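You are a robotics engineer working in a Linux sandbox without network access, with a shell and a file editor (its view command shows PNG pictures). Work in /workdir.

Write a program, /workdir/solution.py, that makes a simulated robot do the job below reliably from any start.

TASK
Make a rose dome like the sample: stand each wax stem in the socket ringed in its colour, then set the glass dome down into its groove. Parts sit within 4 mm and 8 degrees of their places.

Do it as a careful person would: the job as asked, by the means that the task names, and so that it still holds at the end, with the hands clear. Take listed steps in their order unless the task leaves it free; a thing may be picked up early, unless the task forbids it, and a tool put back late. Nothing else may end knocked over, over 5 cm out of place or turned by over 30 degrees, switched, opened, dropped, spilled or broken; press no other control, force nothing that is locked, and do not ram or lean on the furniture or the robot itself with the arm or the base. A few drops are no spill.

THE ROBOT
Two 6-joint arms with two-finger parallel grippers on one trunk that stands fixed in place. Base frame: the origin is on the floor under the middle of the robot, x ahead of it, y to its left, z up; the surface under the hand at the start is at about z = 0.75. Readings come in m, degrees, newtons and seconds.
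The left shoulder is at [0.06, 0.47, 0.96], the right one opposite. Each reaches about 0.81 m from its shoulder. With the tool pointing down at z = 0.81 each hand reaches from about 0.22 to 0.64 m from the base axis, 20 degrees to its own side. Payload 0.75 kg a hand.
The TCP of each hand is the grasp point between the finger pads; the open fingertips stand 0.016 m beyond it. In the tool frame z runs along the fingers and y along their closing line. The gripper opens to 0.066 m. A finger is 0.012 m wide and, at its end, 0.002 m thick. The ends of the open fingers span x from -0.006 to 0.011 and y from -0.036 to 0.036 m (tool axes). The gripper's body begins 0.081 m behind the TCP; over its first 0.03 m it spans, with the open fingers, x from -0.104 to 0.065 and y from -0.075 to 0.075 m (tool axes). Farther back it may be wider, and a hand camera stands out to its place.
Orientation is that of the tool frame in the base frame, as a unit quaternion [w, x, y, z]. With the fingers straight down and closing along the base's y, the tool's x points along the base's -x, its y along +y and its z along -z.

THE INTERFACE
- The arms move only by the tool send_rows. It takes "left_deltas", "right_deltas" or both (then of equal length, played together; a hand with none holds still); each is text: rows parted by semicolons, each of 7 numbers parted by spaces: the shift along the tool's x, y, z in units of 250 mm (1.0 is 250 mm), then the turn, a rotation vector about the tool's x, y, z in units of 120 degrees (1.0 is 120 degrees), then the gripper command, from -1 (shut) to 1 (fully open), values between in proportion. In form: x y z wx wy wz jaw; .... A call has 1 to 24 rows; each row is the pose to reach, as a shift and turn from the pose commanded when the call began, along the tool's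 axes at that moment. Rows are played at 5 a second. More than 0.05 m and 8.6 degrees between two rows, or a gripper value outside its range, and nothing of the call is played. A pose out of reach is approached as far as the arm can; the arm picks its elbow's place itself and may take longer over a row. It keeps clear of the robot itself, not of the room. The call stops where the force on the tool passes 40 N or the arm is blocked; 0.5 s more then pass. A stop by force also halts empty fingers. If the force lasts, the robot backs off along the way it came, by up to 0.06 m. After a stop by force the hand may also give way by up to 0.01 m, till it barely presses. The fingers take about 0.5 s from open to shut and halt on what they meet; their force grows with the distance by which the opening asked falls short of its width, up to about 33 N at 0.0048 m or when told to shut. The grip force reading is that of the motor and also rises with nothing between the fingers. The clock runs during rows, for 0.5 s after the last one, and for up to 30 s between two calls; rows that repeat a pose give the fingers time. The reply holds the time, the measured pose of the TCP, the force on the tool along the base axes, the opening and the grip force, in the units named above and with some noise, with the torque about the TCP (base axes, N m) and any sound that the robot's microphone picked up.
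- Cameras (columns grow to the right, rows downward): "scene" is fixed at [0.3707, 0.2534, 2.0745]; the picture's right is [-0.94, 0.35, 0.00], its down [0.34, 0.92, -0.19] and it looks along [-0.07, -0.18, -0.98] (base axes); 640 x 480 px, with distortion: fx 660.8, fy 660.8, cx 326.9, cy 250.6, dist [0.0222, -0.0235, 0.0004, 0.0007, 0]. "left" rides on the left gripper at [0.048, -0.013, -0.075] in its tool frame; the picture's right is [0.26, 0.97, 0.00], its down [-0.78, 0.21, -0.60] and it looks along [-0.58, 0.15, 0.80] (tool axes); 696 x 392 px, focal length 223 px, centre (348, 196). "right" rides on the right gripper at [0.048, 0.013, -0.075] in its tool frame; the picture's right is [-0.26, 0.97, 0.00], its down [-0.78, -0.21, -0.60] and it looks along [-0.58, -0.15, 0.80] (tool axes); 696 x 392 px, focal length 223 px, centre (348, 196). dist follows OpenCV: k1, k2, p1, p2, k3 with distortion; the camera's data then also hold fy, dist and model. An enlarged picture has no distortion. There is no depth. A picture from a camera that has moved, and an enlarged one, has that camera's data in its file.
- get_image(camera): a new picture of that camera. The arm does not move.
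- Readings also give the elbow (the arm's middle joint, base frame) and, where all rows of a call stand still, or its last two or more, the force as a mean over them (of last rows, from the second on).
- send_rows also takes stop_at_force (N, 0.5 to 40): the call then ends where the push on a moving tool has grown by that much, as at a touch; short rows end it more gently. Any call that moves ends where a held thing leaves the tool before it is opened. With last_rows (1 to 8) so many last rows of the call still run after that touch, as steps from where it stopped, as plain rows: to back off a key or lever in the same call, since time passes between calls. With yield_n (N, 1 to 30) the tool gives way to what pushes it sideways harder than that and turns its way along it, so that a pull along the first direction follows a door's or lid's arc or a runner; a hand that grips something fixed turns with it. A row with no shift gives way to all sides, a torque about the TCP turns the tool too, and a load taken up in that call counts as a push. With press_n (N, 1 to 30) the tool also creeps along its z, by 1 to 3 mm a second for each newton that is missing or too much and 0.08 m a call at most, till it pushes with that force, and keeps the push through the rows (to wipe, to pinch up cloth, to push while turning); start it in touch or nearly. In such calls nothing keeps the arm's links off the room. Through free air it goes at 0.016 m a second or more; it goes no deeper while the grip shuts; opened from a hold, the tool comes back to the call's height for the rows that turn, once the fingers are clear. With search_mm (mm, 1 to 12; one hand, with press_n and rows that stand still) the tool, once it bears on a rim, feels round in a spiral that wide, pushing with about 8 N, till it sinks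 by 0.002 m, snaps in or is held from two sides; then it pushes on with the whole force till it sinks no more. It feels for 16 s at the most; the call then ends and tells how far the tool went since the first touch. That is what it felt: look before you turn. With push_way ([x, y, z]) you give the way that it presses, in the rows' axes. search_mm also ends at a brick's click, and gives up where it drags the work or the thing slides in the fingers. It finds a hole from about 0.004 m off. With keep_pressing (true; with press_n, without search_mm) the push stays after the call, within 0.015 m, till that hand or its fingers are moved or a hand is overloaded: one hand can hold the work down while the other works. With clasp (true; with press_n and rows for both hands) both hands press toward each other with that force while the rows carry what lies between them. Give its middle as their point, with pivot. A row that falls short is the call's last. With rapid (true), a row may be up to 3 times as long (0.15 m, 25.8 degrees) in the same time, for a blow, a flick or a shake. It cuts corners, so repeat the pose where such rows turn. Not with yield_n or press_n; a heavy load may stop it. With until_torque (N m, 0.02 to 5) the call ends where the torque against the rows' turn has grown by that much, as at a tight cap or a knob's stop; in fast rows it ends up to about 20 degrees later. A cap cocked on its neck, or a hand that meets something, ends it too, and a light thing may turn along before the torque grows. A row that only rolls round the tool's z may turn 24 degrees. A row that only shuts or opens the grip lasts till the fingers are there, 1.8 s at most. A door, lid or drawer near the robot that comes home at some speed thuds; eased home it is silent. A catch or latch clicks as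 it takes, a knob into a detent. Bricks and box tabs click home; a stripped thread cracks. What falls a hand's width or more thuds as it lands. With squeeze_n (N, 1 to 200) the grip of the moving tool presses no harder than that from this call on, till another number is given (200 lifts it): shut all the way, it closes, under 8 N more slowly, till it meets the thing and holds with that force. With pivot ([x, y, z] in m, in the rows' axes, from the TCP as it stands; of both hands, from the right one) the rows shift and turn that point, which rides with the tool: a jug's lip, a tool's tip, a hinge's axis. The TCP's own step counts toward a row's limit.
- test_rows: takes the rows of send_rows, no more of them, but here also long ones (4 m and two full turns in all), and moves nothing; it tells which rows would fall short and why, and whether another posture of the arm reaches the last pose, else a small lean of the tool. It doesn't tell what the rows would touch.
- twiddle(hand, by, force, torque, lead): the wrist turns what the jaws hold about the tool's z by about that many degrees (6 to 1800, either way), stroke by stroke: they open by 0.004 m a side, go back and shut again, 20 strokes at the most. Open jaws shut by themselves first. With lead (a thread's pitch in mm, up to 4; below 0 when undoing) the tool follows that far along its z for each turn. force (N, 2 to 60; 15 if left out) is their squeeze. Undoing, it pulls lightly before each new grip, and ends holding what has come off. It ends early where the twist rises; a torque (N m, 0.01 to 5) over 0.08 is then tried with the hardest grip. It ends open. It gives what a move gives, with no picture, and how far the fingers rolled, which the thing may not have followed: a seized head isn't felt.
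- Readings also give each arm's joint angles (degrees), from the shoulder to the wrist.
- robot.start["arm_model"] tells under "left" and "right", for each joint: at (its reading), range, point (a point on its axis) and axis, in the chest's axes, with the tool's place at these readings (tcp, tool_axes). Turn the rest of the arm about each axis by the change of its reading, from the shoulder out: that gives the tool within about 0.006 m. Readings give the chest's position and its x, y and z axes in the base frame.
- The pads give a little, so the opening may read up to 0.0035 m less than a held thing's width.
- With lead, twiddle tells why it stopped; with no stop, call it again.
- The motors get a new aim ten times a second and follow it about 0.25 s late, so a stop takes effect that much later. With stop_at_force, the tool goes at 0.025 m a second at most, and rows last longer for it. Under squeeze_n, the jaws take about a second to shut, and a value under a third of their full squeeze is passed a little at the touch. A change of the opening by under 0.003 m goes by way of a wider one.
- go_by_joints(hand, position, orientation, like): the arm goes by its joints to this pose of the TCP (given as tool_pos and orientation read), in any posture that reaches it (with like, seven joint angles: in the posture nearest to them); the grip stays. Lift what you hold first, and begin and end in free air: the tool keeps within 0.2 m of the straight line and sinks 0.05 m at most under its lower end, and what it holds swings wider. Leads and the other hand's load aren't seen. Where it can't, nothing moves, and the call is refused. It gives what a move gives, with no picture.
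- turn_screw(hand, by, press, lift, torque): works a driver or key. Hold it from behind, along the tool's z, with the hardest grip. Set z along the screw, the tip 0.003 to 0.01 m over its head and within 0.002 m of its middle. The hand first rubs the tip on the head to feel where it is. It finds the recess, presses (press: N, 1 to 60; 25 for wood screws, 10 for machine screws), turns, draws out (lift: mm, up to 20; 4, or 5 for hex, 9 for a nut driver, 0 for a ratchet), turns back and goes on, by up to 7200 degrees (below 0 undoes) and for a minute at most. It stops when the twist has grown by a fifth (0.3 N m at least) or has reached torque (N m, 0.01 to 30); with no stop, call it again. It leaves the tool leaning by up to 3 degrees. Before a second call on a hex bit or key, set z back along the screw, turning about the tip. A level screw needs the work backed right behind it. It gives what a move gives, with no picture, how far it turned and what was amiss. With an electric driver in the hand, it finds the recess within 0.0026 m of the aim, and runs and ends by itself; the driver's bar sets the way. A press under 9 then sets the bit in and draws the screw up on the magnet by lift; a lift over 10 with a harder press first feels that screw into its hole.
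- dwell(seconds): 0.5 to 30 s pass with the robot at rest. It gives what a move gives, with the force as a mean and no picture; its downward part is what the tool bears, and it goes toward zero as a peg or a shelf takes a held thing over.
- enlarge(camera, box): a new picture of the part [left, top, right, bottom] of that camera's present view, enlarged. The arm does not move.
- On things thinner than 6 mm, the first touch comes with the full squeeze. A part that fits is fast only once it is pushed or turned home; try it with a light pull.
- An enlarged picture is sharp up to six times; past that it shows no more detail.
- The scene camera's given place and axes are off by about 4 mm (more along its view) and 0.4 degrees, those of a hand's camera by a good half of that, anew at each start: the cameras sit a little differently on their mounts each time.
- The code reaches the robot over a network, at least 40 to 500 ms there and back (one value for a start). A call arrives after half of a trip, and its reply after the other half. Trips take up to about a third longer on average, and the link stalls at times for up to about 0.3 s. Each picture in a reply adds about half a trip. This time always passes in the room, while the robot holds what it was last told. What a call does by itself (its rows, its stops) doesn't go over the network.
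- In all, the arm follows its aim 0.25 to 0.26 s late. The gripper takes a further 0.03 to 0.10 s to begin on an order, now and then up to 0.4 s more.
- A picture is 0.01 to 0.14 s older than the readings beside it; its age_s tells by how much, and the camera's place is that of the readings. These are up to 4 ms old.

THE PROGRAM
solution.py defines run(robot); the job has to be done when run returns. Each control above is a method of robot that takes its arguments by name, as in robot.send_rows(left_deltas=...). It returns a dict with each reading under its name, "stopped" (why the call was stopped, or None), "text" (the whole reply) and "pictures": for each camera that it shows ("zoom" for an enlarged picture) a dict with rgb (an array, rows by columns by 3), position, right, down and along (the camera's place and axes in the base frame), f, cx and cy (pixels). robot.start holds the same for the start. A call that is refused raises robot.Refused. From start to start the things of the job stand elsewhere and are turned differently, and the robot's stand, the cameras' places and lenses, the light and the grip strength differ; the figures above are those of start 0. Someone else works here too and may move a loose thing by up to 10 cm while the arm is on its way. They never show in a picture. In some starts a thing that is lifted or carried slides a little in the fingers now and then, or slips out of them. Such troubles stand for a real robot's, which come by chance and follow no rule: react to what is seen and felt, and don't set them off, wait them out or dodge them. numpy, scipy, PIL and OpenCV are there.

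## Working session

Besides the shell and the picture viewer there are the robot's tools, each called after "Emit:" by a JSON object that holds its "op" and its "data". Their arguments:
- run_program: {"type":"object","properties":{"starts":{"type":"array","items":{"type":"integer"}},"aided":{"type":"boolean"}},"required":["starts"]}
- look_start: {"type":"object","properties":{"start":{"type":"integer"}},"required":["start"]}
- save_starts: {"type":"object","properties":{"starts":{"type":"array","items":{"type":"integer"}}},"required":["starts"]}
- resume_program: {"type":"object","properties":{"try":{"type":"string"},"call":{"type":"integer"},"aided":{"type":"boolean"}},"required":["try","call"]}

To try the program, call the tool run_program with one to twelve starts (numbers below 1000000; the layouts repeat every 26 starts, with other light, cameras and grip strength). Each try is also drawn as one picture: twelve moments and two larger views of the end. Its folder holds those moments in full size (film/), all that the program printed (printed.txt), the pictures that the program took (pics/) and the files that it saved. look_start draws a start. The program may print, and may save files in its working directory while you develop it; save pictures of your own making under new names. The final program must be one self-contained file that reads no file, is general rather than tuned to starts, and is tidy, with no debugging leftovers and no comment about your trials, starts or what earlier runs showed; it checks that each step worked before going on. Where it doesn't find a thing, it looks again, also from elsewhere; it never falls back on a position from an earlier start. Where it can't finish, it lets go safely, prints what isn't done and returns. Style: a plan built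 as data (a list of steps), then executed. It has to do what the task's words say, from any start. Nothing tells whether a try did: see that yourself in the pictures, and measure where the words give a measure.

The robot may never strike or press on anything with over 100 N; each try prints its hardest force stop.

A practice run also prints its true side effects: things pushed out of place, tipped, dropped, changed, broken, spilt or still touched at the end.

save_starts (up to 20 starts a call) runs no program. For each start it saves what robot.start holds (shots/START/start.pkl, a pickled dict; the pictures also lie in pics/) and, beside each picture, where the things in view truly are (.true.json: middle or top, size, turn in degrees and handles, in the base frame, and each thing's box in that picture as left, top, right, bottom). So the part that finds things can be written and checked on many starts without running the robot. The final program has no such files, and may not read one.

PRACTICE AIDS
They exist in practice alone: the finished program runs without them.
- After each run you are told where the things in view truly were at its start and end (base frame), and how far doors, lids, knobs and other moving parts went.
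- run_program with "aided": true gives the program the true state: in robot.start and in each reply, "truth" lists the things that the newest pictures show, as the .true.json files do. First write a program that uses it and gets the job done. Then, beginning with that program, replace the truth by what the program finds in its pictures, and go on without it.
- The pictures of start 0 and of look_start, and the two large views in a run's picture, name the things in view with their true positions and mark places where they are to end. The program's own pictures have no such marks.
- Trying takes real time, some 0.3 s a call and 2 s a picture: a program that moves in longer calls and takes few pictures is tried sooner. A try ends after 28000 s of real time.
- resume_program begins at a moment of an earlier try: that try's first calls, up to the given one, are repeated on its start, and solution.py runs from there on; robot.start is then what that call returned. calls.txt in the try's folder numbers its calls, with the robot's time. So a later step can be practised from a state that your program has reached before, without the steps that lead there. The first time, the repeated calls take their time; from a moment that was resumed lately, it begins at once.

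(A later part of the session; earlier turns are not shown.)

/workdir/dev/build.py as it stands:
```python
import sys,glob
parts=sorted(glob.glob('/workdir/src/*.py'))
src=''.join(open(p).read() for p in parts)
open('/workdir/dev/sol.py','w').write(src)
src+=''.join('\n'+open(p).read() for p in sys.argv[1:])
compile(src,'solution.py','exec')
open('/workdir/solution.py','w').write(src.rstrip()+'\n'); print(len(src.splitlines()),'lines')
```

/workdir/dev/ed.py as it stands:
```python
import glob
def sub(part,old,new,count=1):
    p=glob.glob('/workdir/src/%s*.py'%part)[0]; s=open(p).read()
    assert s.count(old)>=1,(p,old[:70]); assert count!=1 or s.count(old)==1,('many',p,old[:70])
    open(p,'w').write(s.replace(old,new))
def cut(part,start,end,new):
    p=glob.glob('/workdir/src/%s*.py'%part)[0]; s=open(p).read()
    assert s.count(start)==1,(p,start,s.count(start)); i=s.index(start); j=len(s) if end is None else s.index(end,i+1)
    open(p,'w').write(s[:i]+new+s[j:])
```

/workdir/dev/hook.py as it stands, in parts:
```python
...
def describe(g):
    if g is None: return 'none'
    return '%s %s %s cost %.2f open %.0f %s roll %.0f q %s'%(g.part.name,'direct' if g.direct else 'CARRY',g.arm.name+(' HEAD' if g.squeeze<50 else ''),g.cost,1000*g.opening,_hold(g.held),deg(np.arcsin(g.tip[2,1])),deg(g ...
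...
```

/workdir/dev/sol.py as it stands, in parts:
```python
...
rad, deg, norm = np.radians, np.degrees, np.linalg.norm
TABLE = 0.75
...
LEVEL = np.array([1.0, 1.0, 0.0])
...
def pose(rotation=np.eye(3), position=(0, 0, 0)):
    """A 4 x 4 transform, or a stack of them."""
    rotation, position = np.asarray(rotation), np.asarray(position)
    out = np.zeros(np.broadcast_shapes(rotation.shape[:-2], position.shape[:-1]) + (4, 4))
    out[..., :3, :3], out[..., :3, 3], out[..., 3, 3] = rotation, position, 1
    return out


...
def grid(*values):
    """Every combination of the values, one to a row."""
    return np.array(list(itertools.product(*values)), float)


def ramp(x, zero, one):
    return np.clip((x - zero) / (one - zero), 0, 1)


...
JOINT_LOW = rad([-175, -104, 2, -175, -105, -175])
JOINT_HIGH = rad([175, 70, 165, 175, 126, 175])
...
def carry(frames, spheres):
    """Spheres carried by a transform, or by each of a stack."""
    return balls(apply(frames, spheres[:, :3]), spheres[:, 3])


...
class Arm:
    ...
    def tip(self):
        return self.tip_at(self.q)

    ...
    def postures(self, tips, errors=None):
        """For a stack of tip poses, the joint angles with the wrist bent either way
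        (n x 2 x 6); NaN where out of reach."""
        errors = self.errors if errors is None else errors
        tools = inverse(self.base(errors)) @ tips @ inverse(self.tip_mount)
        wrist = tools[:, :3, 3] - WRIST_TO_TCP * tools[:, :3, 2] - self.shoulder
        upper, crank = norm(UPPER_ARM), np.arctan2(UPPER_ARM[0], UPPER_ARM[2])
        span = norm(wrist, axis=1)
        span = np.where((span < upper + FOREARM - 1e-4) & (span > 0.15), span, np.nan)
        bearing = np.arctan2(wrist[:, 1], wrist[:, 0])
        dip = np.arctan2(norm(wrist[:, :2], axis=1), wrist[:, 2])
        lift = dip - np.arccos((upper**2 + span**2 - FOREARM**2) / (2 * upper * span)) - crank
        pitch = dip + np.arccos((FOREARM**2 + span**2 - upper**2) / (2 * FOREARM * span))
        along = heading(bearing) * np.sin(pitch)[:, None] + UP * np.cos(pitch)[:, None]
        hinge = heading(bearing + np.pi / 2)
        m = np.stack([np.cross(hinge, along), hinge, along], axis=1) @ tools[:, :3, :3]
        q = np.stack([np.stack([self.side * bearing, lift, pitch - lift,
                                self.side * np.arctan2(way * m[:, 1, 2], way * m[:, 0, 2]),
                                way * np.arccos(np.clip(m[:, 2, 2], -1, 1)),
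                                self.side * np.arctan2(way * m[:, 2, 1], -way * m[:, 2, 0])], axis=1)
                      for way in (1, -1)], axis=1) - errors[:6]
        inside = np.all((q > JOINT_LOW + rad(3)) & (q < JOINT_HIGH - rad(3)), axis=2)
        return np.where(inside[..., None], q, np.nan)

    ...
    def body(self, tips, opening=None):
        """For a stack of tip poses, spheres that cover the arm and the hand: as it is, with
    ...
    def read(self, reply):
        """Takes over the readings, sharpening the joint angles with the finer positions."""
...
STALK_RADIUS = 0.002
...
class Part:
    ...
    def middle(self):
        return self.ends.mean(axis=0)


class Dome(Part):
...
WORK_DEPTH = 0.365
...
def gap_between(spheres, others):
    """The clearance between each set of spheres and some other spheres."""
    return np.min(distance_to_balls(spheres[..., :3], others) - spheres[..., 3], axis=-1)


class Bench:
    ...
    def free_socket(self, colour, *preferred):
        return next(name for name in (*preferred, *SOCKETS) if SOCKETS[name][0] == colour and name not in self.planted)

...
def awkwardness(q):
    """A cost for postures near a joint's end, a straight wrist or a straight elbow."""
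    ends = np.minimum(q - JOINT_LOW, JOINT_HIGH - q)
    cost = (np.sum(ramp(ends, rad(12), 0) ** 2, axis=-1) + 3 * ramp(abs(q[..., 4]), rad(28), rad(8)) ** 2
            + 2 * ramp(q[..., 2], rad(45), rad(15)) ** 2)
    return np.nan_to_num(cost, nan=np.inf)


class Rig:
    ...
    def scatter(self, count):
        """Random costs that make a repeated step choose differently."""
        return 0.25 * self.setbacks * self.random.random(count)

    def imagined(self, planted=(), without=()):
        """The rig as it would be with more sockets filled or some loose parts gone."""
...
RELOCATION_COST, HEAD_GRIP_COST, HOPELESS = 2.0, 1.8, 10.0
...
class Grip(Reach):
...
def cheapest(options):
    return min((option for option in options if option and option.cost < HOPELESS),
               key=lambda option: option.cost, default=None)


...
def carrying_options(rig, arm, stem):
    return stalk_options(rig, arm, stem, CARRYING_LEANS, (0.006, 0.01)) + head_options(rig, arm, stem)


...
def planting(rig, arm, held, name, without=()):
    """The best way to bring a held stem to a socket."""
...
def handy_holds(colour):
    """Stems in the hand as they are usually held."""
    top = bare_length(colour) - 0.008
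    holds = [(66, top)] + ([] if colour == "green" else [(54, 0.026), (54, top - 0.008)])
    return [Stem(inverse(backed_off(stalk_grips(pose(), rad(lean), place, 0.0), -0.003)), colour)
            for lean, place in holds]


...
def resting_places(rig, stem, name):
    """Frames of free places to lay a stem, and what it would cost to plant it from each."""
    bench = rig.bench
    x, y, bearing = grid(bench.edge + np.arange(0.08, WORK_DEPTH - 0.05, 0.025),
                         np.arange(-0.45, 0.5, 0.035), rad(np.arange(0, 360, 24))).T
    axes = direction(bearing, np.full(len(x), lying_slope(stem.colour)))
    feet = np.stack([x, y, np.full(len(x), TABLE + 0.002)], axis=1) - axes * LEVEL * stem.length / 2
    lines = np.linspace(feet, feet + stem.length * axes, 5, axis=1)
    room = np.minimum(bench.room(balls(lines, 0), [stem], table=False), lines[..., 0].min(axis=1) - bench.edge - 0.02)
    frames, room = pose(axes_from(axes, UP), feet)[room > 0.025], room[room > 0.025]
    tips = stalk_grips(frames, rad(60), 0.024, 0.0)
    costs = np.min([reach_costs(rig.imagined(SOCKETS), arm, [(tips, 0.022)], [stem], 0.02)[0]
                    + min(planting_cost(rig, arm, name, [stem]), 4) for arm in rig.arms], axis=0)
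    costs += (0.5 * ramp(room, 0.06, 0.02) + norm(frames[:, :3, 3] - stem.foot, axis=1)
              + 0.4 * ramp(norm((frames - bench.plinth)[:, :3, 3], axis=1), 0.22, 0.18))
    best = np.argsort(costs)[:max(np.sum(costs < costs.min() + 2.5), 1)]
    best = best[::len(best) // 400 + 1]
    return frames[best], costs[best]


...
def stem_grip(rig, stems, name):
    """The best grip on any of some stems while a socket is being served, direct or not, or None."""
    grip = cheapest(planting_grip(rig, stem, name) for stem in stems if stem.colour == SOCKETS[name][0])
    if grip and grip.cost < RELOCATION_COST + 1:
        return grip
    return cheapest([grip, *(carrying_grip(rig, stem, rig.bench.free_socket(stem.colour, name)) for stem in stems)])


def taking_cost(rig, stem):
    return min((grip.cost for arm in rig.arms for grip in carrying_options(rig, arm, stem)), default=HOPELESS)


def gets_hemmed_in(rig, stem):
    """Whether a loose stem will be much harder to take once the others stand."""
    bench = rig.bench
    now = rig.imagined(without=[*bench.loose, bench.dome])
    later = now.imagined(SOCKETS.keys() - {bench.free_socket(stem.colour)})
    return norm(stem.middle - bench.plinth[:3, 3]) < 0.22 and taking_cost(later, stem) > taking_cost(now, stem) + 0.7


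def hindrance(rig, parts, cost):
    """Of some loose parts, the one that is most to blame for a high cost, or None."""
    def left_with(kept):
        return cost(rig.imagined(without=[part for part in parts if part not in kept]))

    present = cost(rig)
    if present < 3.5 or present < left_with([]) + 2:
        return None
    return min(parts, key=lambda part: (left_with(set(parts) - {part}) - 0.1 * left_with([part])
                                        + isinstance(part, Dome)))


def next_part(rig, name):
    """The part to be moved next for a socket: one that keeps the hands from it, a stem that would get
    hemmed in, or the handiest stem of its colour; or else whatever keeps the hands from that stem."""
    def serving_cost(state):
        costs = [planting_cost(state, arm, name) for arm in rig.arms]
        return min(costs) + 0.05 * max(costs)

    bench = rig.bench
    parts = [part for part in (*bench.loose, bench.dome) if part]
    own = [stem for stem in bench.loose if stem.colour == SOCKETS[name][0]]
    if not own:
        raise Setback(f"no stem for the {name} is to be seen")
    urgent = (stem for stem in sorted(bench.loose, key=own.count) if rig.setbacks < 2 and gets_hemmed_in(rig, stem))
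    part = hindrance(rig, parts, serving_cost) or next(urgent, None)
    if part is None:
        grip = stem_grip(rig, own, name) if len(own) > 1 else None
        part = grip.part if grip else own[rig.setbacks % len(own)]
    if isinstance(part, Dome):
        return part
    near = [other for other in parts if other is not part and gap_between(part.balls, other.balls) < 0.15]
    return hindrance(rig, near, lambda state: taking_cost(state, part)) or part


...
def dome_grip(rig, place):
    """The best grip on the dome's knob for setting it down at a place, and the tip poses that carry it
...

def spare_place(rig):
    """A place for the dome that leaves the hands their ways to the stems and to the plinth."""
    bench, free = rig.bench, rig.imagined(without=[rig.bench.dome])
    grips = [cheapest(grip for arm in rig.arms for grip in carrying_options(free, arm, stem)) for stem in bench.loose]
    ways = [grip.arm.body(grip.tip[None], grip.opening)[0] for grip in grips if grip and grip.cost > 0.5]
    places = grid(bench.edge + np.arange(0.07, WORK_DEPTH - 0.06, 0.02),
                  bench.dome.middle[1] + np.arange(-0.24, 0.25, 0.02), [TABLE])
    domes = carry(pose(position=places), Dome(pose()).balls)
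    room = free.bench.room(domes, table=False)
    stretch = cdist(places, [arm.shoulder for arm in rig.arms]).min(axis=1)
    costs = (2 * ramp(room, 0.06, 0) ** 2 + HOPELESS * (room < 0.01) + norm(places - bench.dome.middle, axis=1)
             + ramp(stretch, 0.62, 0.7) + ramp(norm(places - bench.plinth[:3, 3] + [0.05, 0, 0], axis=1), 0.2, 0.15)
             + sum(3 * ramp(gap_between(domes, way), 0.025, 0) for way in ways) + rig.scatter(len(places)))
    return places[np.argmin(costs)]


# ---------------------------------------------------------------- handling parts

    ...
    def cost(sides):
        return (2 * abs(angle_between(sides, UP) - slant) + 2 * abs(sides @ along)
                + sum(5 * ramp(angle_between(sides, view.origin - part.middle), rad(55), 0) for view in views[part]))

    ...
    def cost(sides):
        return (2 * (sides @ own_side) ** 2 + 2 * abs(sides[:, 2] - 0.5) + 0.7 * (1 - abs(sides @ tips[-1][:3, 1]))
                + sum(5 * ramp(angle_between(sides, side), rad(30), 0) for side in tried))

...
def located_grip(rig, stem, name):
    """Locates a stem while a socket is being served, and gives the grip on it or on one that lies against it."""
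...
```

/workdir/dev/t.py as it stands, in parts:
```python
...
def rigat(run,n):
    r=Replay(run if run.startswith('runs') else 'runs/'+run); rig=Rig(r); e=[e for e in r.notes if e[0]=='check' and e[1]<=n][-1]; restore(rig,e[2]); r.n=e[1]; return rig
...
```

```bash
cd /workdir; cp -r src /tmp/src_bak5; cat > /tmp/e.py <<'E'
exec(open('/workdir/dev/ed.py').read())
sub('20','''        inside = np.all((q > JOINT_LOW + rad(3)) & (q < JOINT_HIGH - rad(3)), axis=2)''',
'''        inside = np.all((q > JOINT_LOW + rad(1)) & (q < JOINT_HIGH - rad(1)), axis=2)''')
sub('60','''    return np.nan_to_num(cost, nan=np.inf)''','''    return np.where(np.all(ends > rad(3), axis=-1), cost, np.inf)''')
sub('70','''    best = np.argsort(costs)[:max(np.sum(costs < costs.min() + 2.5), 1)]
    best = best[::len(best) // 400 + 1]
    return frames[best], costs[best]''','''    good, fair, _ = np.split(np.argsort(costs), [max(np.sum(costs < costs.min() + more), 1) for more in (2.5, 5)])
    chosen = np.concatenate([good[::len(good) // 400 + 1], fair[::len(fair) // 150 + 1]])
    return frames[chosen], costs[chosen]''')
sub('70','''def gets_hemmed_in(''','''def handling_cost(rig, stem, name):
    """How hard a stem is to take, or to leave somewhere once it is taken."""
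    grip = stem_grip(rig, [stem], name)
    if grip is None:
        return HOPELESS
    return grip.cost if grip.cost < 1.5 else max(taking_cost(rig, stem), grip.cost - 1.5)


def gets_hemmed_in(''')
sub('70','''    present = cost(rig)
    if present < 3.5 or present < left_with([]) + 2:
        return None
''','''    present, patience = cost(rig) if parts else 0, 1 / (1 + 0.25 * rig.setbacks)
    if present < 3.5 * patience or present < left_with([]) + 2 * patience:
        return None
''')
sub('70','''lambda state: taking_cost(state, part)) or part''','''lambda state: handling_cost(state, part, name)) or part''')
cut('70','def spare_place(rig):',None,'''def spare_place(rig):
    """Another place for the dome, which leaves the hands their ways to the stems and to the plinth."""
    bench, free = rig.bench, rig.imagined(without=[rig.bench.dome])
    places = grid(bench.edge + np.arange(0.07, WORK_DEPTH - 0.06, 0.02),
                  bench.dome.middle[1] + np.arange(-0.3, 0.31, 0.02), [TABLE])
    domes, moves = carry(pose(position=places), Dome(pose()).balls), norm((places - bench.dome.middle) * LEVEL, axis=1)
    room = free.bench.room(domes, table=False)
    stretch = cdist(places, [arm.shoulder for arm in rig.arms]).min(axis=1)
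    costs = (2 * ramp(room, 0.06, 0) ** 2 + HOPELESS * (room < 0.01) + moves + 3 * ramp(moves, 0.05, 0.02)
             + ramp(stretch, 0.62, 0.7) + ramp(norm(places - bench.plinth[:3, 3] + [0.05, 0, 0], axis=1), 0.2, 0.15))
    for stem in bench.loose:
        grip = cheapest(grip for arm in rig.arms for grip in carrying_options(free, arm, stem))
        if grip:
            way = grip.arm.body(grip.tip[None], grip.opening)[0]
            costs += np.clip(4 * taking_cost(rig, stem), 0.5, 3) * ramp(gap_between(domes, way), 0.025, 0)
    return places[np.argmin(costs + rig.scatter(len(places)))]
''')
E
python3 /tmp/e.py; cat > dev/a2.py <<'E'
__name__='x'
exec(open('/workdir/dev/k7.py').read())
np.set_printoptions(precision=3)
run='021_start39'
n=int(sys.argv[1])
rig=rigat(run,n); b=rig.bench; rig.setbacks=0
for _ in range(3):
    t=time.time(); p=next_part(rig,'red rose'); print(n,p.name,time.time()-t)
    if isinstance(p,Dome):
        pl=spare_place(rig); print(pl,describe(dome_grip(rig,pl)[0])); b.dome=Dome(pose(position=pl))
    else: print(describe(located_grip(rig,p,'red rose'))); break
E
export OMP_NUM_THREADS=1 OPENBLAS_NUM_THREADS=1; python3 dev/a2.py 549 & python3 dev/a2.py 602; wait
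```

```text
602 dome 56.14167904853821
[ 0.298 -0.2    0.75 ] dome direct right cost 0.00 open 66 lean -25 place 157.0 bite 11.0 y 0.0 roll 0 q [ 46  30  68 -28  84 -86]
602 red stem 18.51931858062744
red stem CARRY right cost 3.01 open 16 lean 85 place 47.5 bite 5.0 y 0.0 roll 0 q [  45   53   54   -1   76 -141]
549 dome 75.50316166877747
[ 0.298 -0.2    0.75 ] dome direct right cost 0.00 open 66 lean -25 place 157.0 bite 11.0 y 0.0 roll 0 q [ 46  30  68 -28  84 -86]
549 red stem 15.888879776000977
red stem CARRY right cost 2.96 open 16 lean 85 place 26.5 bite 5.0 y 0.0 roll 0 q [  42   49   63   -1   71 -122]
```

```bash
cd /workdir; cat > /tmp/e.py <<'E'
exec(open('/workdir/dev/ed.py').read())
cut('70','def spare_place(rig):',None,'''def needed_room(rig):
    """The spheres that the arms would fill to take the loose stems and to plant them, if the dome
    were not there, each set with a weight."""
    bench, free = rig.bench, rig.imagined(without=[rig.bench.dome])
    for stem in bench.loose:
        grip = cheapest(grip for arm in rig.arms for grip in carrying_options(free, arm, stem))
        if grip:
            yield grip.arm.body(grip.tip[None], grip.opening)[0], np.clip(4 * taking_cost(rig, stem), 0.5, 3)
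        for arm in rig.arms:
            reach = planting(free, arm, handy_holds(stem.colour)[0], bench.free_socket(stem.colour), bench.loose)
            if reach.cost < 3:
                yield arm.body(reach.tip[None], 2 * STALK_RADIUS)[0], 0.6 / len(bench.loose)


def spare_place(rig):
    """Another place for the dome, which leaves the hands their ways to the stems and to the plinth."""
    bench = rig.bench
    places = grid(bench.edge + np.arange(0.07, WORK_DEPTH - 0.06, 0.02),
                  bench.dome.middle[1] + np.arange(-0.3, 0.31, 0.02), [TABLE])
    domes = carry(pose(position=places), Dome(pose()).balls)
    room = bench.room(domes, [bench.dome], table=False)
    moves = norm((places - bench.dome.middle) * LEVEL, axis=1)
    stretch = cdist(places, [arm.shoulder for arm in rig.arms]).min(axis=1)
    costs = (2 * ramp(room, 0.06, 0) ** 2 + HOPELESS * (room < 0.01) + moves + 3 * ramp(moves, 0.05, 0.02)
             + ramp(stretch, 0.62, 0.7) + ramp(norm(places - bench.plinth[:3, 3] + [0.05, 0, 0], axis=1), 0.2, 0.15)
             + sum(weight * ramp(gap_between(domes, spheres), 0.025, 0) for spheres, weight in needed_room(rig)))
    return places[np.argmin(costs + rig.scatter(len(places)))]
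''')
E
python3 /tmp/e.py; export OMP_NUM_THREADS=1 OPENBLAS_NUM_THREADS=1; python3 dev/a2.py 602 & python3 dev/k7.py 16 24; wait; awk 'length>120{print FILENAME": "FNR": "length}' src/*.py
```

```text
602 dome 57.183292865753174
[ 0.298 -0.2    0.75 ] dome direct right cost 0.00 open 66 lean -25 place 157.0 bite 11.0 y 0.0 roll 0 q [ 46  30  68 -28  84 -86]
602 red stem 17.28209686279297
red stem CARRY right cost 3.01 open 16 lean 85 place 47.5 bite 5.0 y 0.0 roll 0 q [  45   53   54   -1   76 -141]
16  |lef l2.3 |rig l2.4 |pin l0.1 |fro CY:l2.4 CG:l2.4 l1.0 |yel l1.7 |red r2.7 116s
24  |rig r1.0 |lef l1.0 |red r2.4 |pin l0.0 |fro CG:l3.5 l1.0 |yel l1.3 66s
```

```bash
cd /workdir; python3 dev/build.py dev/hook.py; python3 -c "import ast;ast.parse(open('solution.py').read())"
```

```text
2361 lines
```

Emit:
{"op": "run_program", "data": {"starts": [27,32,38,40,69,44,48,39,71,57,73,77], "aided": true}}

```text
start 27: the program ran to its end; ended at 1339 s after 803 calls; force stops 0; side effects: none; picture: runs/022_start27/film.png
truly, at the start (base frame, m): yellow wax rose stem middle [0.458, 0.083, 0.759], turned -1.0 degrees; pink wax rose stem middle [0.281, 0.015, 0.759], turned -67.0 degrees; red wax rose stem middle [0.525, 0.021, 0.759], turned 15.0 degrees; green leaf sprig middle [0.261, 0.15, 0.756], turned -38.0 degrees; green leaf sprig middle [0.459, 0.136, 0.756], turned 138.0 degrees; green leaf sprig middle [0.435, 0.363, 0.756], turned 152.0 degrees; glass dome middle [0.491, -0.226, 0.833], turned -95.0 degrees; drying block middle [0.36, 0.175, 0.762], turned -90.0 degrees; walnut plinth middle [0.395, -0.02, 0.764], turned -90.0 degrees; finished sample middle [0.389, -0.365, 0.838], turned -90.0 degrees; warming plate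 cord middle [0.599, -0.24, 0.757]; warming plate middle [0.688, 0.263, 0.804], turned -88.0 degrees
truly, at the end (base frame, m): yellow wax rose stem middle [0.386, -0.003, 0.795], turned 125.0 degrees; pink wax rose stem middle [0.385, -0.038, 0.806], turned 84.0 degrees; red wax rose stem middle [0.415, -0.022, 0.817], turned -173.0 degrees; green leaf sprig middle [0.369, -0.019, 0.791], turned 27.0 degrees; green leaf sprig middle [0.409, -0.042, 0.791], turned 54.0 degrees; green leaf sprig middle [0.41, 0.003, 0.791], turned 33.0 degrees; glass dome middle [0.395, -0.021, 0.843], turned -94.0 degrees; finished sample middle [0.389, -0.365, 0.838], turned -90.0 degrees
truly, parts that move: red warming plate switch turns from -10 (shut) to 10 (open) degrees: -10 at the start, -10 to -10 on the way, -10 at the end; fan button slides from 0 (shut) to 2 (open) mm: -0 at the start, -0 to -0 on the way, -0 at the end; fan rotor turns from 0 (shut) to 360 (open) degrees: 0 at the start, 0 to 0 on the way, 0 at the end; dial turns from 0 (shut) to 355 (open) degrees: 0 at the start, 0 to 0 on the way, 0 at the end; hot plate knob turns from 0 (shut) to 240 (open) degrees: 0 at the start, 0 to 0 on the way, 0 at the end; sprung tweezer leaf turns from 0 (shut) to 6 (open) degrees: -0 at the start, -0 to -0 on the way, -0 at the end; top drawer unit drawer slides from 0 (shut) to 535 (open) mm: 0 at the start, 0 to 0 on the way, 0 at the end; wick case lid turns from 0 (shut) to 125 (open) degrees: -0 at the start, -0 to -0 on the way, -0 at the end
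Setback while trying to stand the left sprig in its socket: the green stem cannot be planted as it is held.
Setback while trying to stand the red rose in its socket: it does not show in its socket from here.
The rose dome is finished.
real 2252 s, cpu 393 s

start 32: the program ran to its end; ended at 1238 s after 712 calls; force stops 0; side effects: none; picture: runs/022_start32/film.png
truly, at the start (base frame, m): yellow wax rose stem middle [0.245, 0.211, 0.759], turned 159.0 degrees; pink wax rose stem middle [0.279, 0.345, 0.759], turned 102.0 degrees; red wax rose stem middle [0.516, 0.163, 0.759], turned -80.0 degrees; green leaf sprig middle [0.454, 0.29, 0.756], turned 5.0 degrees; green leaf sprig middle [0.382, 0.313, 0.756], turned -72.0 degrees; green leaf sprig middle [0.551, 0.066, 0.756], turned -103.0 degrees; glass dome middle [0.374, -0.187, 0.833], turned -94.0 degrees; walnut plinth middle [0.395, -0.02, 0.764], turned -90.0 degrees; drying block middle [0.36, 0.175, 0.762], turned -90.0 degrees; warming plate middle [0.688, 0.263, 0.804], turned -88.0 degrees; finished sample middle [0.389, -0.365, 0.838], turned -90.0 degrees; warming plate cord middle [0.599, -0.24, 0.757]; fan button middle [0.704, 0.041, 0.779], slid to -0.0 (shut 0.0, open 0.002)
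truly, at the end (base frame, m): yellow wax rose stem middle [0.385, -0.004, 0.795], turned -4.0 degrees; pink wax rose stem middle [0.385, -0.037, 0.806], turned 47.0 degrees; red wax rose stem middle [0.417, -0.019, 0.817], turned 80.0 degrees; green leaf sprig middle [0.41, 0.001, 0.791], turned -41.0 degrees; green leaf sprig middle [0.408, -0.046, 0.791], turned -114.0 degrees; green leaf sprig middle [0.369, -0.023, 0.791], turned -87.0 degrees; glass dome middle [0.396, -0.021, 0.843], turned -93.0 degrees; finished sample middle [0.389, -0.365, 0.838], turned -90.0 degrees
truly, parts that move: fan button slides from 0 (shut) to 2 (open) mm: -0 at the start, -0 to -0 on the way, -0 at the end; fan rotor turns from 0 (shut) to 360 (open) degrees: 0 at the start, 0 to 0 on the way, 0 at the end; dial turns from 0 (shut) to 355 (open) degrees: 0 at the start, 0 to 0 on the way, 0 at the end; sprung tweezer leaf turns from 0 (shut) to 6 (open) degrees: -0 at the start, -0 to -0 on the way, -0 at the end; top drawer unit drawer slides from 0 (shut) to 535 (open) mm: 0 at the start, 0 to 0 on the way, 0 at the end; wick case lid turns from 0 (shut) to 125 (open) degrees: -0 at the start, -0 to -0 on the way, -0 at the end
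Setback while trying to stand the yellow rose in its socket: it does not show in its socket from here.
The rose dome is finished.
real 1905 s, cpu 258 s

start 38: the program ran to its end; ended at 1166 s after 712 calls; force stops 0; side effects: none; picture: runs/022_start38/film.png
truly, at the start (base frame, m): yellow wax rose stem middle [0.387, 0.342, 0.759], turned -130.0 degrees; pink wax rose stem middle [0.606, 0.104, 0.759], turned 2.0 degrees; red wax rose stem middle [0.382, -0.02, 0.759], turned -175.0 degrees; green leaf sprig middle [0.36, 0.246, 0.756], turned -31.0 degrees; green leaf sprig middle [0.446, 0.405, 0.756], turned -15.0 degrees; green leaf sprig middle [0.397, 0.106, 0.756], turned -107.0 degrees; glass dome middle [0.505, -0.134, 0.833], turned -167.0 degrees; drying block middle [0.46, 0.225, 0.762], turned -90.0 degrees; finished sample middle [0.489, -0.315, 0.838], turned -90.0 degrees; walnut plinth middle [0.495, 0.03, 0.764], turned -90.0 degrees; warming plate middle [0.788, 0.313, 0.804], turned -88.0 degrees
truly, at the end (base frame, m): yellow wax rose stem middle [0.486, 0.046, 0.795], turned 27.0 degrees; pink wax rose stem middle [0.486, 0.013, 0.806], turned -17.0 degrees; red wax rose stem middle [0.516, 0.031, 0.817], turned 107.0 degrees; green leaf sprig middle [0.509, 0.05, 0.791], turned -76.0 degrees; green leaf sprig middle [0.468, 0.027, 0.791], turned -96.0 degrees; green leaf sprig middle [0.51, 0.005, 0.791], turned -25.0 degrees; glass dome middle [0.495, 0.03, 0.843], turned -167.0 degrees
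truly, parts that move: fan rotor turns from 0 (shut) to 360 (open) degrees: 0 at the start, 0 to 0 on the way, 0 at the end; sprung tweezer leaf turns from 0 (shut) to 6 (open) degrees: -0 at the start, -0 to -0 on the way, -0 at the end; dial turns from 0 (shut) to 355 (open) degrees: 0 at the start, 0 to 0 on the way, 0 at the end; fan button slides from 0 (shut) to 2 (open) mm: -0 at the start, -0 to -0 on the way, -0 at the end; top drawer unit drawer slides from 0 (shut) to 535 (open) mm: 0 at the start, 0 to 0 on the way, 0 at the end; wick case lid turns from 0 (shut) to 125 (open) degrees: -0 at the start, -0 to -0 on the way, -0 at the end; hot plate knob turns from 0 (shut) to 240 (open) degrees: 0 at the start, 0 to 0 on the way, 0 at the end
The rose dome is finished.
real 1863 s, cpu 257 s

start 40: the program ran to its end; ended at 1281 s after 848 calls; force stops 0; side effects: none; picture: runs/022_start40/film.png
truly, at the start (base frame, m): yellow wax rose stem middle [0.372, 0.173, 0.759], turned 17.0 degrees; pink wax rose stem middle [0.438, 0.353, 0.759], turned -2.0 degrees; red wax rose stem middle [0.608, 0.114, 0.759], turned -153.0 degrees; green leaf sprig middle [0.378, -0.003, 0.756], turned -21.0 degrees; green leaf sprig middle [0.567, 0.265, 0.756], turned 145.0 degrees; green leaf sprig middle [0.349, 0.286, 0.756], turned -76.0 degrees; glass dome middle [0.448, -0.194, 0.833], turned 55.0 degrees; drying block middle [0.46, 0.175, 0.762], turned -90.0 degrees; walnut plinth middle [0.495, -0.02, 0.764], turned -90.0 degrees; warming plate middle [0.788, 0.263, 0.804], turned -88.0 degrees; finished sample middle [0.489, -0.365, 0.838], turned -90.0 degrees
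truly, at the end (base frame, m): yellow wax rose stem middle [0.486, -0.007, 0.795], turned 53.0 degrees; pink wax rose stem middle [0.487, -0.039, 0.806], turned 74.0 degrees; red wax rose stem middle [0.516, -0.02, 0.817], turned 74.0 degrees; green leaf sprig middle [0.51, -0.001, 0.791], turned -79.0 degrees; green leaf sprig middle [0.471, -0.022, 0.791], turned 44.0 degrees; green leaf sprig middle [0.512, -0.048, 0.791], turned -96.0 degrees; glass dome middle [0.498, -0.023, 0.843], turned 54.0 degrees
truly, parts that move: fan button slides from 0 (shut) to 2 (open) mm: -0 at the start, -0 to -0 on the way, -0 at the end; fan rotor turns from 0 (shut) to 360 (open) degrees: 0 at the start, 0 to 0 on the way, 0 at the end; red warming plate switch turns from -10 (shut) to 10 (open) degrees: -10 at the start, -10 to -10 on the way, -10 at the end; dial turns from 0 (shut) to 355 (open) degrees: 0 at the start, 0 to 0 on the way, 0 at the end; top drawer unit drawer slides from 0 (shut) to 535 (open) mm: 0 at the start, 0 to 0 on the way, 0 at the end; sprung tweezer leaf turns from 0 (shut) to 6 (open) degrees: -0 at the start, -0 to -0 on the way, -0 at the end
Setback while trying to stand the right sprig in its socket: the green stem has shifted in the fingers.
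Setback while trying to stand the right sprig in its socket: the green stem cannot be planted as it is held.
The rose dome is finished.
real 2055 s, cpu 283 s

start 69: the program ran to its end; ended at 1227 s after 731 calls; force stops 0; side effects: none; picture: runs/022_start69/film.png
truly, at the start (base frame, m): yellow wax rose stem middle [0.512, 0.119, 0.759], turned 67.0 degrees; pink wax rose stem middle [0.276, 0.136, 0.759], turned 134.0 degrees; red wax rose stem middle [0.411, 0.162, 0.779], turned -62.0 degrees; green leaf sprig middle [0.247, 0.221, 0.756], turned -20.0 degrees; green leaf sprig middle [0.289, 0.031, 0.756], turned 86.0 degrees; green leaf sprig middle [0.486, -0.13, 0.756], turned 153.0 degrees; glass dome middle [0.321, -0.222, 0.833], turned -81.0 degrees; walnut plinth middle [0.395, -0.02, 0.764], turned -90.0 degrees; drying block middle [0.365, 0.165, 0.762], turned -90.0 degrees; finished sample middle [0.389, -0.365, 0.838], turned -90.0 degrees; warming plate cord middle [0.599, -0.24, 0.757]; warming plate middle [0.688, 0.263, 0.804], turned -88.0 degrees
truly, at the end (base frame, m): yellow wax rose stem middle [0.387, -0.003, 0.795], turned 36.0 degrees; pink wax rose stem middle [0.386, -0.036, 0.806], turned -179.0 degrees; red wax rose stem middle [0.415, -0.022, 0.817], turned -63.0 degrees; green leaf sprig middle [0.411, 0.002, 0.791], turned -38.0 degrees; green leaf sprig middle [0.369, -0.022, 0.791], turned -96.0 degrees; green leaf sprig middle [0.41, -0.042, 0.791], turned 54.0 degrees; glass dome middle [0.396, -0.02, 0.843], turned -81.0 degrees; finished sample middle [0.389, -0.365, 0.838], turned -90.0 degrees
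truly, parts that move: fan rotor turns from 0 (shut) to 360 (open) degrees: 0 at the start, 0 to 0 on the way, 0 at the end; dial turns from 0 (shut) to 355 (open) degrees: 0 at the start, 0 to 0 on the way, 0 at the end; fan button slides from 0 (shut) to 2 (open) mm: -0 at the start, -0 to -0 on the way, -0 at the end; wick case lid turns from 0 (shut) to 125 (open) degrees: -0 at the start, -0 to -0 on the way, -0 at the end; sprung tweezer leaf turns from 0 (shut) to 6 (open) degrees: -0 at the start, -0 to -0 on the way, -0 at the end
The rose dome is finished.
real 2201 s, cpu 359 s

start 44: the program ran to its end; ended at 1448 s after 716 calls; force stops 0; side effects: none; picture: runs/022_start44/film.png
truly, at the start (base frame, m): yellow wax rose stem middle [0.33, -0.034, 0.759], turned 117.0 degrees; pink wax rose stem middle [0.543, -0.094, 0.759], turned 171.0 degrees; red wax rose stem middle [0.533, 0.233, 0.759], turned 26.0 degrees; green leaf sprig middle [0.331, 0.129, 0.756], turned 139.0 degrees; green leaf sprig middle [0.308, 0.235, 0.756], turned 29.0 degrees; green leaf sprig middle [0.316, 0.052, 0.756], turned -14.0 degrees; glass dome middle [0.36, -0.213, 0.833], turned -26.0 degrees; drying block middle [0.41, 0.175, 0.762], turned -90.0 degrees; walnut plinth middle [0.445, -0.02, 0.764], turned -90.0 degrees; finished sample middle [0.439, -0.365, 0.838], turned -90.0 degrees
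truly, at the end (base frame, m): yellow wax rose stem middle [0.435, 0.0, 0.795], turned 71.0 degrees; pink wax rose stem middle [0.433, -0.035, 0.806], turned 102.0 degrees; red wax rose stem middle [0.466, -0.016, 0.817], turned 81.0 degrees; green leaf sprig middle [0.419, -0.017, 0.791], turned -11.0 degrees; green leaf sprig middle [0.458, -0.043, 0.791], turned -71.0 degrees; green leaf sprig middle [0.46, 0.006, 0.791], turned -6.0 degrees; glass dome middle [0.444, -0.017, 0.843], turned -26.0 degrees
truly, parts that move: fan rotor turns from 0 (shut) to 360 (open) degrees: 0 at the start, 0 to 0 on the way, 0 at the end; dial turns from 0 (shut) to 355 (open) degrees: 0 at the start, 0 to 0 on the way, 0 at the end; fan button slides from 0 (shut) to 2 (open) mm: -0 at the start, -0 to -0 on the way, -0 at the end; top drawer unit drawer slides from 0 (shut) to 535 (open) mm: 0 at the start, 0 to 0 on the way, 0 at the end; wick case lid turns from 0 (shut) to 125 (open) degrees: -0 at the start, -0 to -0 on the way, -0 at the end; hot plate knob turns from 0 (shut) to 240 (open) degrees: 0 at the start, 0 to 0 on the way, 0 at the end; sprung tweezer leaf turns from 0 (shut) to 6 (open) degrees: -0 at the start, -0 to -0 on the way, -0 at the end
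The rose dome is finished.
real 2258 s, cpu 358 s

start 48: the program ran to its end; ended at 1273 s after 837 calls; force stops 0; side effects: none; picture: runs/022_start48/film.png
truly, at the start (base frame, m): yellow wax rose stem middle [0.325, 0.342, 0.759], turned 80.0 degrees; pink wax rose stem middle [0.531, 0.113, 0.759], turned -16.0 degrees; red wax rose stem middle [0.266, 0.2, 0.759], turned -158.0 degrees; green leaf sprig middle [0.27, 0.018, 0.756], turned -2.0 degrees; green leaf sprig middle [0.483, 0.328, 0.756], turned -107.0 degrees; green leaf sprig middle [0.332, -0.119, 0.756], turned -149.0 degrees; glass dome middle [0.488, -0.176, 0.833], turned -97.0 degrees; finished sample middle [0.389, -0.365, 0.838], turned -90.0 degrees; drying block middle [0.36, 0.175, 0.762], turned -90.0 degrees; warming plate middle [0.688, 0.263, 0.804], turned -88.0 degrees; warming plate plug middle [0.674, -0.558, 0.807], turned -90.0 degrees; grey petal veiner middle [0.704, 0.485, 0.764], turned -83.0 degrees; white wax petal middle [0.641, 0.621, 0.77], turned -73.0 degrees; white petal veiner middle [0.641, 0.621, 0.76], turned -73.0 degrees; pink silicone mould sheet middle [0.749, 0.475, 0.754], turned -89.0 degrees; orange modelling tool middle [0.717, 0.589, 0.76], turned -132.0 degrees
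truly, at the end (base frame, m): yellow wax rose stem middle [0.385, -0.002, 0.795], turned 15.0 degrees; pink wax rose stem middle [0.385, -0.038, 0.806], turned -3.0 degrees; red wax rose stem middle [0.416, -0.021, 0.817], turned 41.0 degrees; green leaf sprig middle [0.406, 0.004, 0.791], turned -169.0 degrees; green leaf sprig middle [0.369, -0.019, 0.791], turned 15.0 degrees; green leaf sprig middle [0.41, -0.043, 0.791], turned -13.0 degrees; glass dome middle [0.395, -0.02, 0.843], turned -103.0 degrees; finished sample middle [0.389, -0.365, 0.838], turned -90.0 degrees
truly, parts that move: dial turns from 0 (shut) to 355 (open) degrees: 0 at the start, 0 to 0 on the way, 0 at the end; fan rotor turns from 0 (shut) to 360 (open) degrees: 0 at the start, 0 to 0 on the way, 0 at the end; sprung tweezer leaf turns from 0 (shut) to 6 (open) degrees: -0 at the start, -0 to -0 on the way, -0 at the end; top drawer unit drawer slides from 0 (shut) to 535 (open) mm: 0 at the start, 0 to 0 on the way, 0 at the end; fan button slides from 0 (shut) to 2 (open) mm: -0 at the start, -0 to -0 on the way, -0 at the end; hot plate knob turns from 0 (shut) to 240 (open) degrees: 0 at the start, 0 to 0 on the way, 0 at the end; wick case lid turns from 0 (shut) to 125 (open) degrees: -0 at the start, -0 to -0 on the way, -0 at the end
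Setback while trying to stand the red rose in its socket: the red stem does not go into its socket.
Setback while trying to set the dome down into its groove: the right arm was stopped in row 11 (right hand): the held thing left the tool; the commanded pose is now the measured one.
The rose dome is finished.
real 2042 s, cpu 285 s

start 39: the program ran to its end; ended at 1421 s after 869 calls; force stops 0; side effects: none; picture: runs/022_start39/film.png
truly, at the start (base frame, m): yellow wax rose stem middle [0.26, -0.071, 0.759], turned 101.0 degrees; pink wax rose stem middle [0.497, 0.298, 0.759], turned 166.0 degrees; red wax rose stem middle [0.434, -0.125, 0.759], turned -93.0 degrees; green leaf sprig middle [0.266, 0.11, 0.756], turned 1.0 degrees; green leaf sprig middle [0.283, 0.034, 0.756], turned -100.0 degrees; green leaf sprig middle [0.483, 0.074, 0.756], turned -1.0 degrees; glass dome middle [0.508, -0.234, 0.833], turned 175.0 degrees; drying block middle [0.36, 0.175, 0.762], turned -90.0 degrees; walnut plinth middle [0.395, -0.02, 0.764], turned -90.0 degrees; finished sample middle [0.389, -0.365, 0.838], turned -90.0 degrees; warming plate cord middle [0.599, -0.24, 0.757]; warming plate middle [0.688, 0.263, 0.804], turned -88.0 degrees
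truly, at the end (base frame, m): yellow wax rose stem middle [0.386, -0.003, 0.795], turned 15.0 degrees; pink wax rose stem middle [0.386, -0.039, 0.806], turned 47.0 degrees; red wax rose stem middle [0.415, -0.019, 0.817], turned -117.0 degrees; green leaf sprig middle [0.408, -0.046, 0.791], turned -111.0 degrees; green leaf sprig middle [0.371, -0.019, 0.791], turned 15.0 degrees; green leaf sprig middle [0.41, 0.001, 0.791], turned -76.0 degrees; glass dome middle [0.396, -0.02, 0.843], turned 176.0 degrees; finished sample middle [0.389, -0.365, 0.838], turned -90.0 degrees
truly, parts that move: fan button slides from 0 (shut) to 2 (open) mm: -0 at the start, -0 to -0 on the way, -0 at the end; fan rotor turns from 0 (shut) to 360 (open) degrees: 0 at the start, 0 to 0 on the way, 0 at the end; dial turns from 0 (shut) to 355 (open) degrees: 0 at the start, 0 to 0 on the way, 0 at the end; wick case lid turns from 0 (shut) to 125 (open) degrees: -0 at the start, -0 to -0 on the way, -0 at the end; hot plate knob turns from 0 (shut) to 240 (open) degrees: 0 at the start, 0 to 0 on the way, 0 at the end; top drawer unit drawer slides from 0 (shut) to 535 (open) mm: 0 at the start, 0 to 0 on the way, 0 at the end; sprung tweezer leaf turns from 0 (shut) to 6 (open) degrees: -0 at the start, -0 to -0 on the way, -0 at the end
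Setback while trying to stand the red rose in its socket: it does not show in its socket from here.
The rose dome is finished.
real 2389 s, cpu 424 s

start 71: the program ran to its end; ended at 1126 s after 781 calls; force stops 0; side effects: none; picture: runs/022_start71/film.png
truly, at the start (base frame, m): yellow wax rose stem middle [0.322, 0.311, 0.759], turned 175.0 degrees; pink wax rose stem middle [0.477, 0.277, 0.778], turned 176.0 degrees; red wax rose stem middle [0.497, -0.101, 0.759], turned -83.0 degrees; green leaf sprig middle [0.56, 0.162, 0.756], turned -148.0 degrees; green leaf sprig middle [0.33, 0.008, 0.756], turned -35.0 degrees; green leaf sprig middle [0.291, 0.186, 0.753], turned 51.0 degrees; glass dome middle [0.358, -0.152, 0.833], turned -77.0 degrees; walnut plinth middle [0.445, 0.03, 0.764], turned -90.0 degrees; finished sample middle [0.439, -0.315, 0.838], turned -90.0 degrees; drying block middle [0.426, 0.242, 0.762], turned -88.0 degrees; warming plate cord middle [0.649, -0.19, 0.757]
truly, at the end (base frame, m): yellow wax rose stem middle [0.434, 0.049, 0.795], turned 48.0 degrees; pink wax rose stem middle [0.435, 0.015, 0.806], turned -57.0 degrees; red wax rose stem middle [0.465, 0.03, 0.817], turned 83.0 degrees; green leaf sprig middle [0.419, 0.031, 0.791], turned 8.0 degrees; green leaf sprig middle [0.456, 0.007, 0.791], turned -159.0 degrees; green leaf sprig middle [0.46, 0.056, 0.791], turned 30.0 degrees; glass dome middle [0.444, 0.031, 0.843], turned -78.0 degrees
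truly, parts that move: fan button slides from 0 (shut) to 2 (open) mm: -0 at the start, -0 to -0 on the way, -0 at the end; fan rotor turns from 0 (shut) to 360 (open) degrees: 0 at the start, 0 to 0 on the way, 0 at the end; dial turns from 0 (shut) to 355 (open) degrees: 0 at the start, 0 to 0 on the way, 0 at the end; hot plate knob turns from 0 (shut) to 240 (open) degrees: 0 at the start, 0 to 0 on the way, 0 at the end; wick case lid turns from 0 (shut) to 125 (open) degrees: -0 at the start, -0 to -0 on the way, -0 at the end; sprung tweezer leaf turns from 0 (shut) to 6 (open) degrees: -0 at the start, -0 to -0 on the way, -0 at the end
Setback while trying to stand the pink rose in its socket: it does not show in its socket from here.
The rose dome is finished.
real 2024 s, cpu 309 s

start 57: the program ran to its end; ended at 1086 s after 742 calls; force stops 1, the hardest at 40 N; side effects: none; picture: runs/022_start57/film.png
truly, at the start (base frame, m): yellow wax rose stem middle [0.412, 0.383, 0.759], turned -104.0 degrees; pink wax rose stem middle [0.508, 0.342, 0.759], turned 65.0 degrees; red wax rose stem middle [0.498, 0.206, 0.759], turned -143.0 degrees; green leaf sprig middle [0.331, 0.109, 0.756], turned 83.0 degrees; green leaf sprig middle [0.236, 0.169, 0.753], turned -20.0 degrees; green leaf sprig middle [0.295, -0.01, 0.756], turned -72.0 degrees; glass dome middle [0.398, -0.145, 0.833], turned 23.0 degrees; walnut plinth middle [0.395, 0.03, 0.764], turned -90.0 degrees; finished sample middle [0.389, -0.315, 0.838], turned -90.0 degrees; drying block middle [0.36, 0.225, 0.762], turned -90.0 degrees; warming plate cord middle [0.599, -0.19, 0.757]; warming plate middle [0.688, 0.313, 0.804], turned -88.0 degrees
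truly, at the end (base frame, m): yellow wax rose stem middle [0.386, 0.047, 0.795], turned 18.0 degrees; pink wax rose stem middle [0.384, 0.012, 0.806], turned -129.0 degrees; red wax rose stem middle [0.416, 0.031, 0.817], turned 85.0 degrees; green leaf sprig middle [0.406, 0.006, 0.791], turned -168.0 degrees; green leaf sprig middle [0.407, 0.053, 0.791], turned -176.0 degrees; green leaf sprig middle [0.37, 0.029, 0.791], turned -31.0 degrees; glass dome middle [0.396, 0.03, 0.843], turned 24.0 degrees
truly, parts that move: fan button slides from 0 (shut) to 2 (open) mm: -0 at the start, -0 to -0 on the way, -0 at the end; fan rotor turns from 0 (shut) to 360 (open) degrees: 0 at the start, 0 to 0 on the way, 0 at the end; dial turns from 0 (shut) to 355 (open) degrees: 0 at the start, 0 to 0 on the way, 0 at the end; top drawer unit drawer slides from 0 (shut) to 535 (open) mm: 0 at the start, 0 to 0 on the way, 0 at the end; sprung tweezer leaf turns from 0 (shut) to 6 (open) degrees: -0 at the start, -0 to -0 on the way, -0 at the end; wick case lid turns from 0 (shut) to 125 (open) degrees: -0 at the start, -0 to -0 on the way, -0 at the end
Setback while trying to stand the red rose in its socket: it does not show in its socket from here.
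The rose dome is finished.
real 1965 s, cpu 286 s

start 73: the program ran to its end; ended at 1269 s after 803 calls; force stops 0; side effects: none; picture: runs/022_start73/film.png
truly, at the start (base frame, m): yellow wax rose stem middle [0.309, 0.302, 0.759], turned -80.0 degrees; pink wax rose stem middle [0.303, -0.034, 0.769], turned -74.0 degrees; red wax rose stem middle [0.268, 0.131, 0.759], turned -5.0 degrees; green leaf sprig middle [0.348, -0.101, 0.756], turned 3.0 degrees; green leaf sprig middle [0.531, 0.011, 0.756], turned -150.0 degrees; green leaf sprig middle [0.27, 0.226, 0.756], turned -16.0 degrees; glass dome middle [0.338, -0.216, 0.833], turned 29.0 degrees; drying block middle [0.36, 0.175, 0.762], turned -90.0 degrees; walnut plinth middle [0.395, -0.02, 0.764], turned -90.0 degrees; finished sample middle [0.389, -0.365, 0.838], turned -90.0 degrees; warming plate cord middle [0.599, -0.24, 0.757]; warming plate middle [0.688, 0.263, 0.804], turned -88.0 degrees
truly, at the end (base frame, m): yellow wax rose stem middle [0.385, -0.002, 0.795], turned 19.0 degrees; pink wax rose stem middle [0.384, -0.036, 0.806], turned -3.0 degrees; red wax rose stem middle [0.417, -0.02, 0.817], turned -79.0 degrees; green leaf sprig middle [0.411, 0.004, 0.791], turned -21.0 degrees; green leaf sprig middle [0.37, -0.018, 0.791], turned 21.0 degrees; green leaf sprig middle [0.411, -0.043, 0.791], turned -25.0 degrees; glass dome middle [0.396, -0.019, 0.843], turned 29.0 degrees; finished sample middle [0.389, -0.365, 0.838], turned -90.0 degrees
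truly, parts that move: fan button slides from 0 (shut) to 2 (open) mm: -0 at the start, -0 to -0 on the way, -0 at the end; fan rotor turns from 0 (shut) to 360 (open) degrees: 0 at the start, 0 to 0 on the way, 0 at the end; dial turns from 0 (shut) to 355 (open) degrees: 0 at the start, 0 to 0 on the way, 0 at the end; top drawer unit drawer slides from 0 (shut) to 535 (open) mm: 0 at the start, 0 to 0 on the way, 0 at the end; hot plate knob turns from 0 (shut) to 240 (open) degrees: 0 at the start, 0 to 0 on the way, 0 at the end; wick case lid turns from 0 (shut) to 125 (open) degrees: -0 at the start, -0 to -0 on the way, -0 at the end
Setback while trying to stand the pink rose in its socket: the fingers did not close on the pink stem as they should.
Setback while trying to stand the front sprig in its socket: the green stem cannot be planted as it is held.
The rose dome is finished.
real 2123 s, cpu 323 s

start 77: the program ran to its end; ended at 1354 s after 870 calls; force stops 0; side effects: none; picture: runs/022_start77/film.png
truly, at the start (base frame, m): yellow wax rose stem middle [0.308, 0.291, 0.759], turned 131.0 degrees; pink wax rose stem middle [0.329, 0.373, 0.759], turned 58.0 degrees; red wax rose stem middle [0.299, -0.011, 0.759], turned -177.0 degrees; green leaf sprig middle [0.247, -0.024, 0.756], turned -18.0 degrees; green leaf sprig middle [0.496, 0.089, 0.756], turned 175.0 degrees; green leaf sprig middle [0.51, 0.01, 0.756], turned -8.0 degrees; glass dome middle [0.37, -0.218, 0.833], turned -43.0 degrees; walnut plinth middle [0.395, -0.02, 0.764], turned -90.0 degrees; finished sample middle [0.389, -0.365, 0.838], turned -90.0 degrees; drying block middle [0.36, 0.175, 0.762], turned -90.0 degrees; warming plate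 cord middle [0.599, -0.24, 0.757]
truly, at the end (base frame, m): yellow wax rose stem middle [0.385, -0.004, 0.795], turned -2.0 degrees; pink wax rose stem middle [0.386, -0.037, 0.806], turned 16.0 degrees; red wax rose stem middle [0.414, -0.021, 0.817], turned -73.0 degrees; green leaf sprig middle [0.408, 0.005, 0.791], turned 98.0 degrees; green leaf sprig middle [0.407, -0.045, 0.791], turned -116.0 degrees; green leaf sprig middle [0.369, -0.022, 0.791], turned -46.0 degrees; glass dome middle [0.395, -0.021, 0.843], turned -43.0 degrees; finished sample middle [0.389, -0.365, 0.838], turned -90.0 degrees
truly, parts that move: fan rotor turns from 0 (shut) to 360 (open) degrees: 0 at the start, 0 to 0 on the way, 0 at the end; dial turns from 0 (shut) to 355 (open) degrees: 0 at the start, 0 to 0 on the way, 0 at the end; fan button slides from 0 (shut) to 2 (open) mm: -0 at the start, -0 to -0 on the way, -0 at the end; sprung tweezer leaf turns from 0 (shut) to 6 (open) degrees: -0 at the start, -0 to -0 on the way, -0 at the end; wick case lid turns from 0 (shut) to 125 (open) degrees: -0 at the start, -0 to -0 on the way, -0 at the end
Setback while trying to stand the right sprig in its socket: the green stem cannot be planted as it is held.
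Setback while trying to stand the left sprig in its socket: it does not show in its socket from here.
Setback while trying to stand the red rose in its socket: the red stem has shifted in the fingers.
Setback while trying to stand the red rose in its socket: it does not show in its socket from here.
The rose dome is finished.
real 2177 s, cpu 345 s
```

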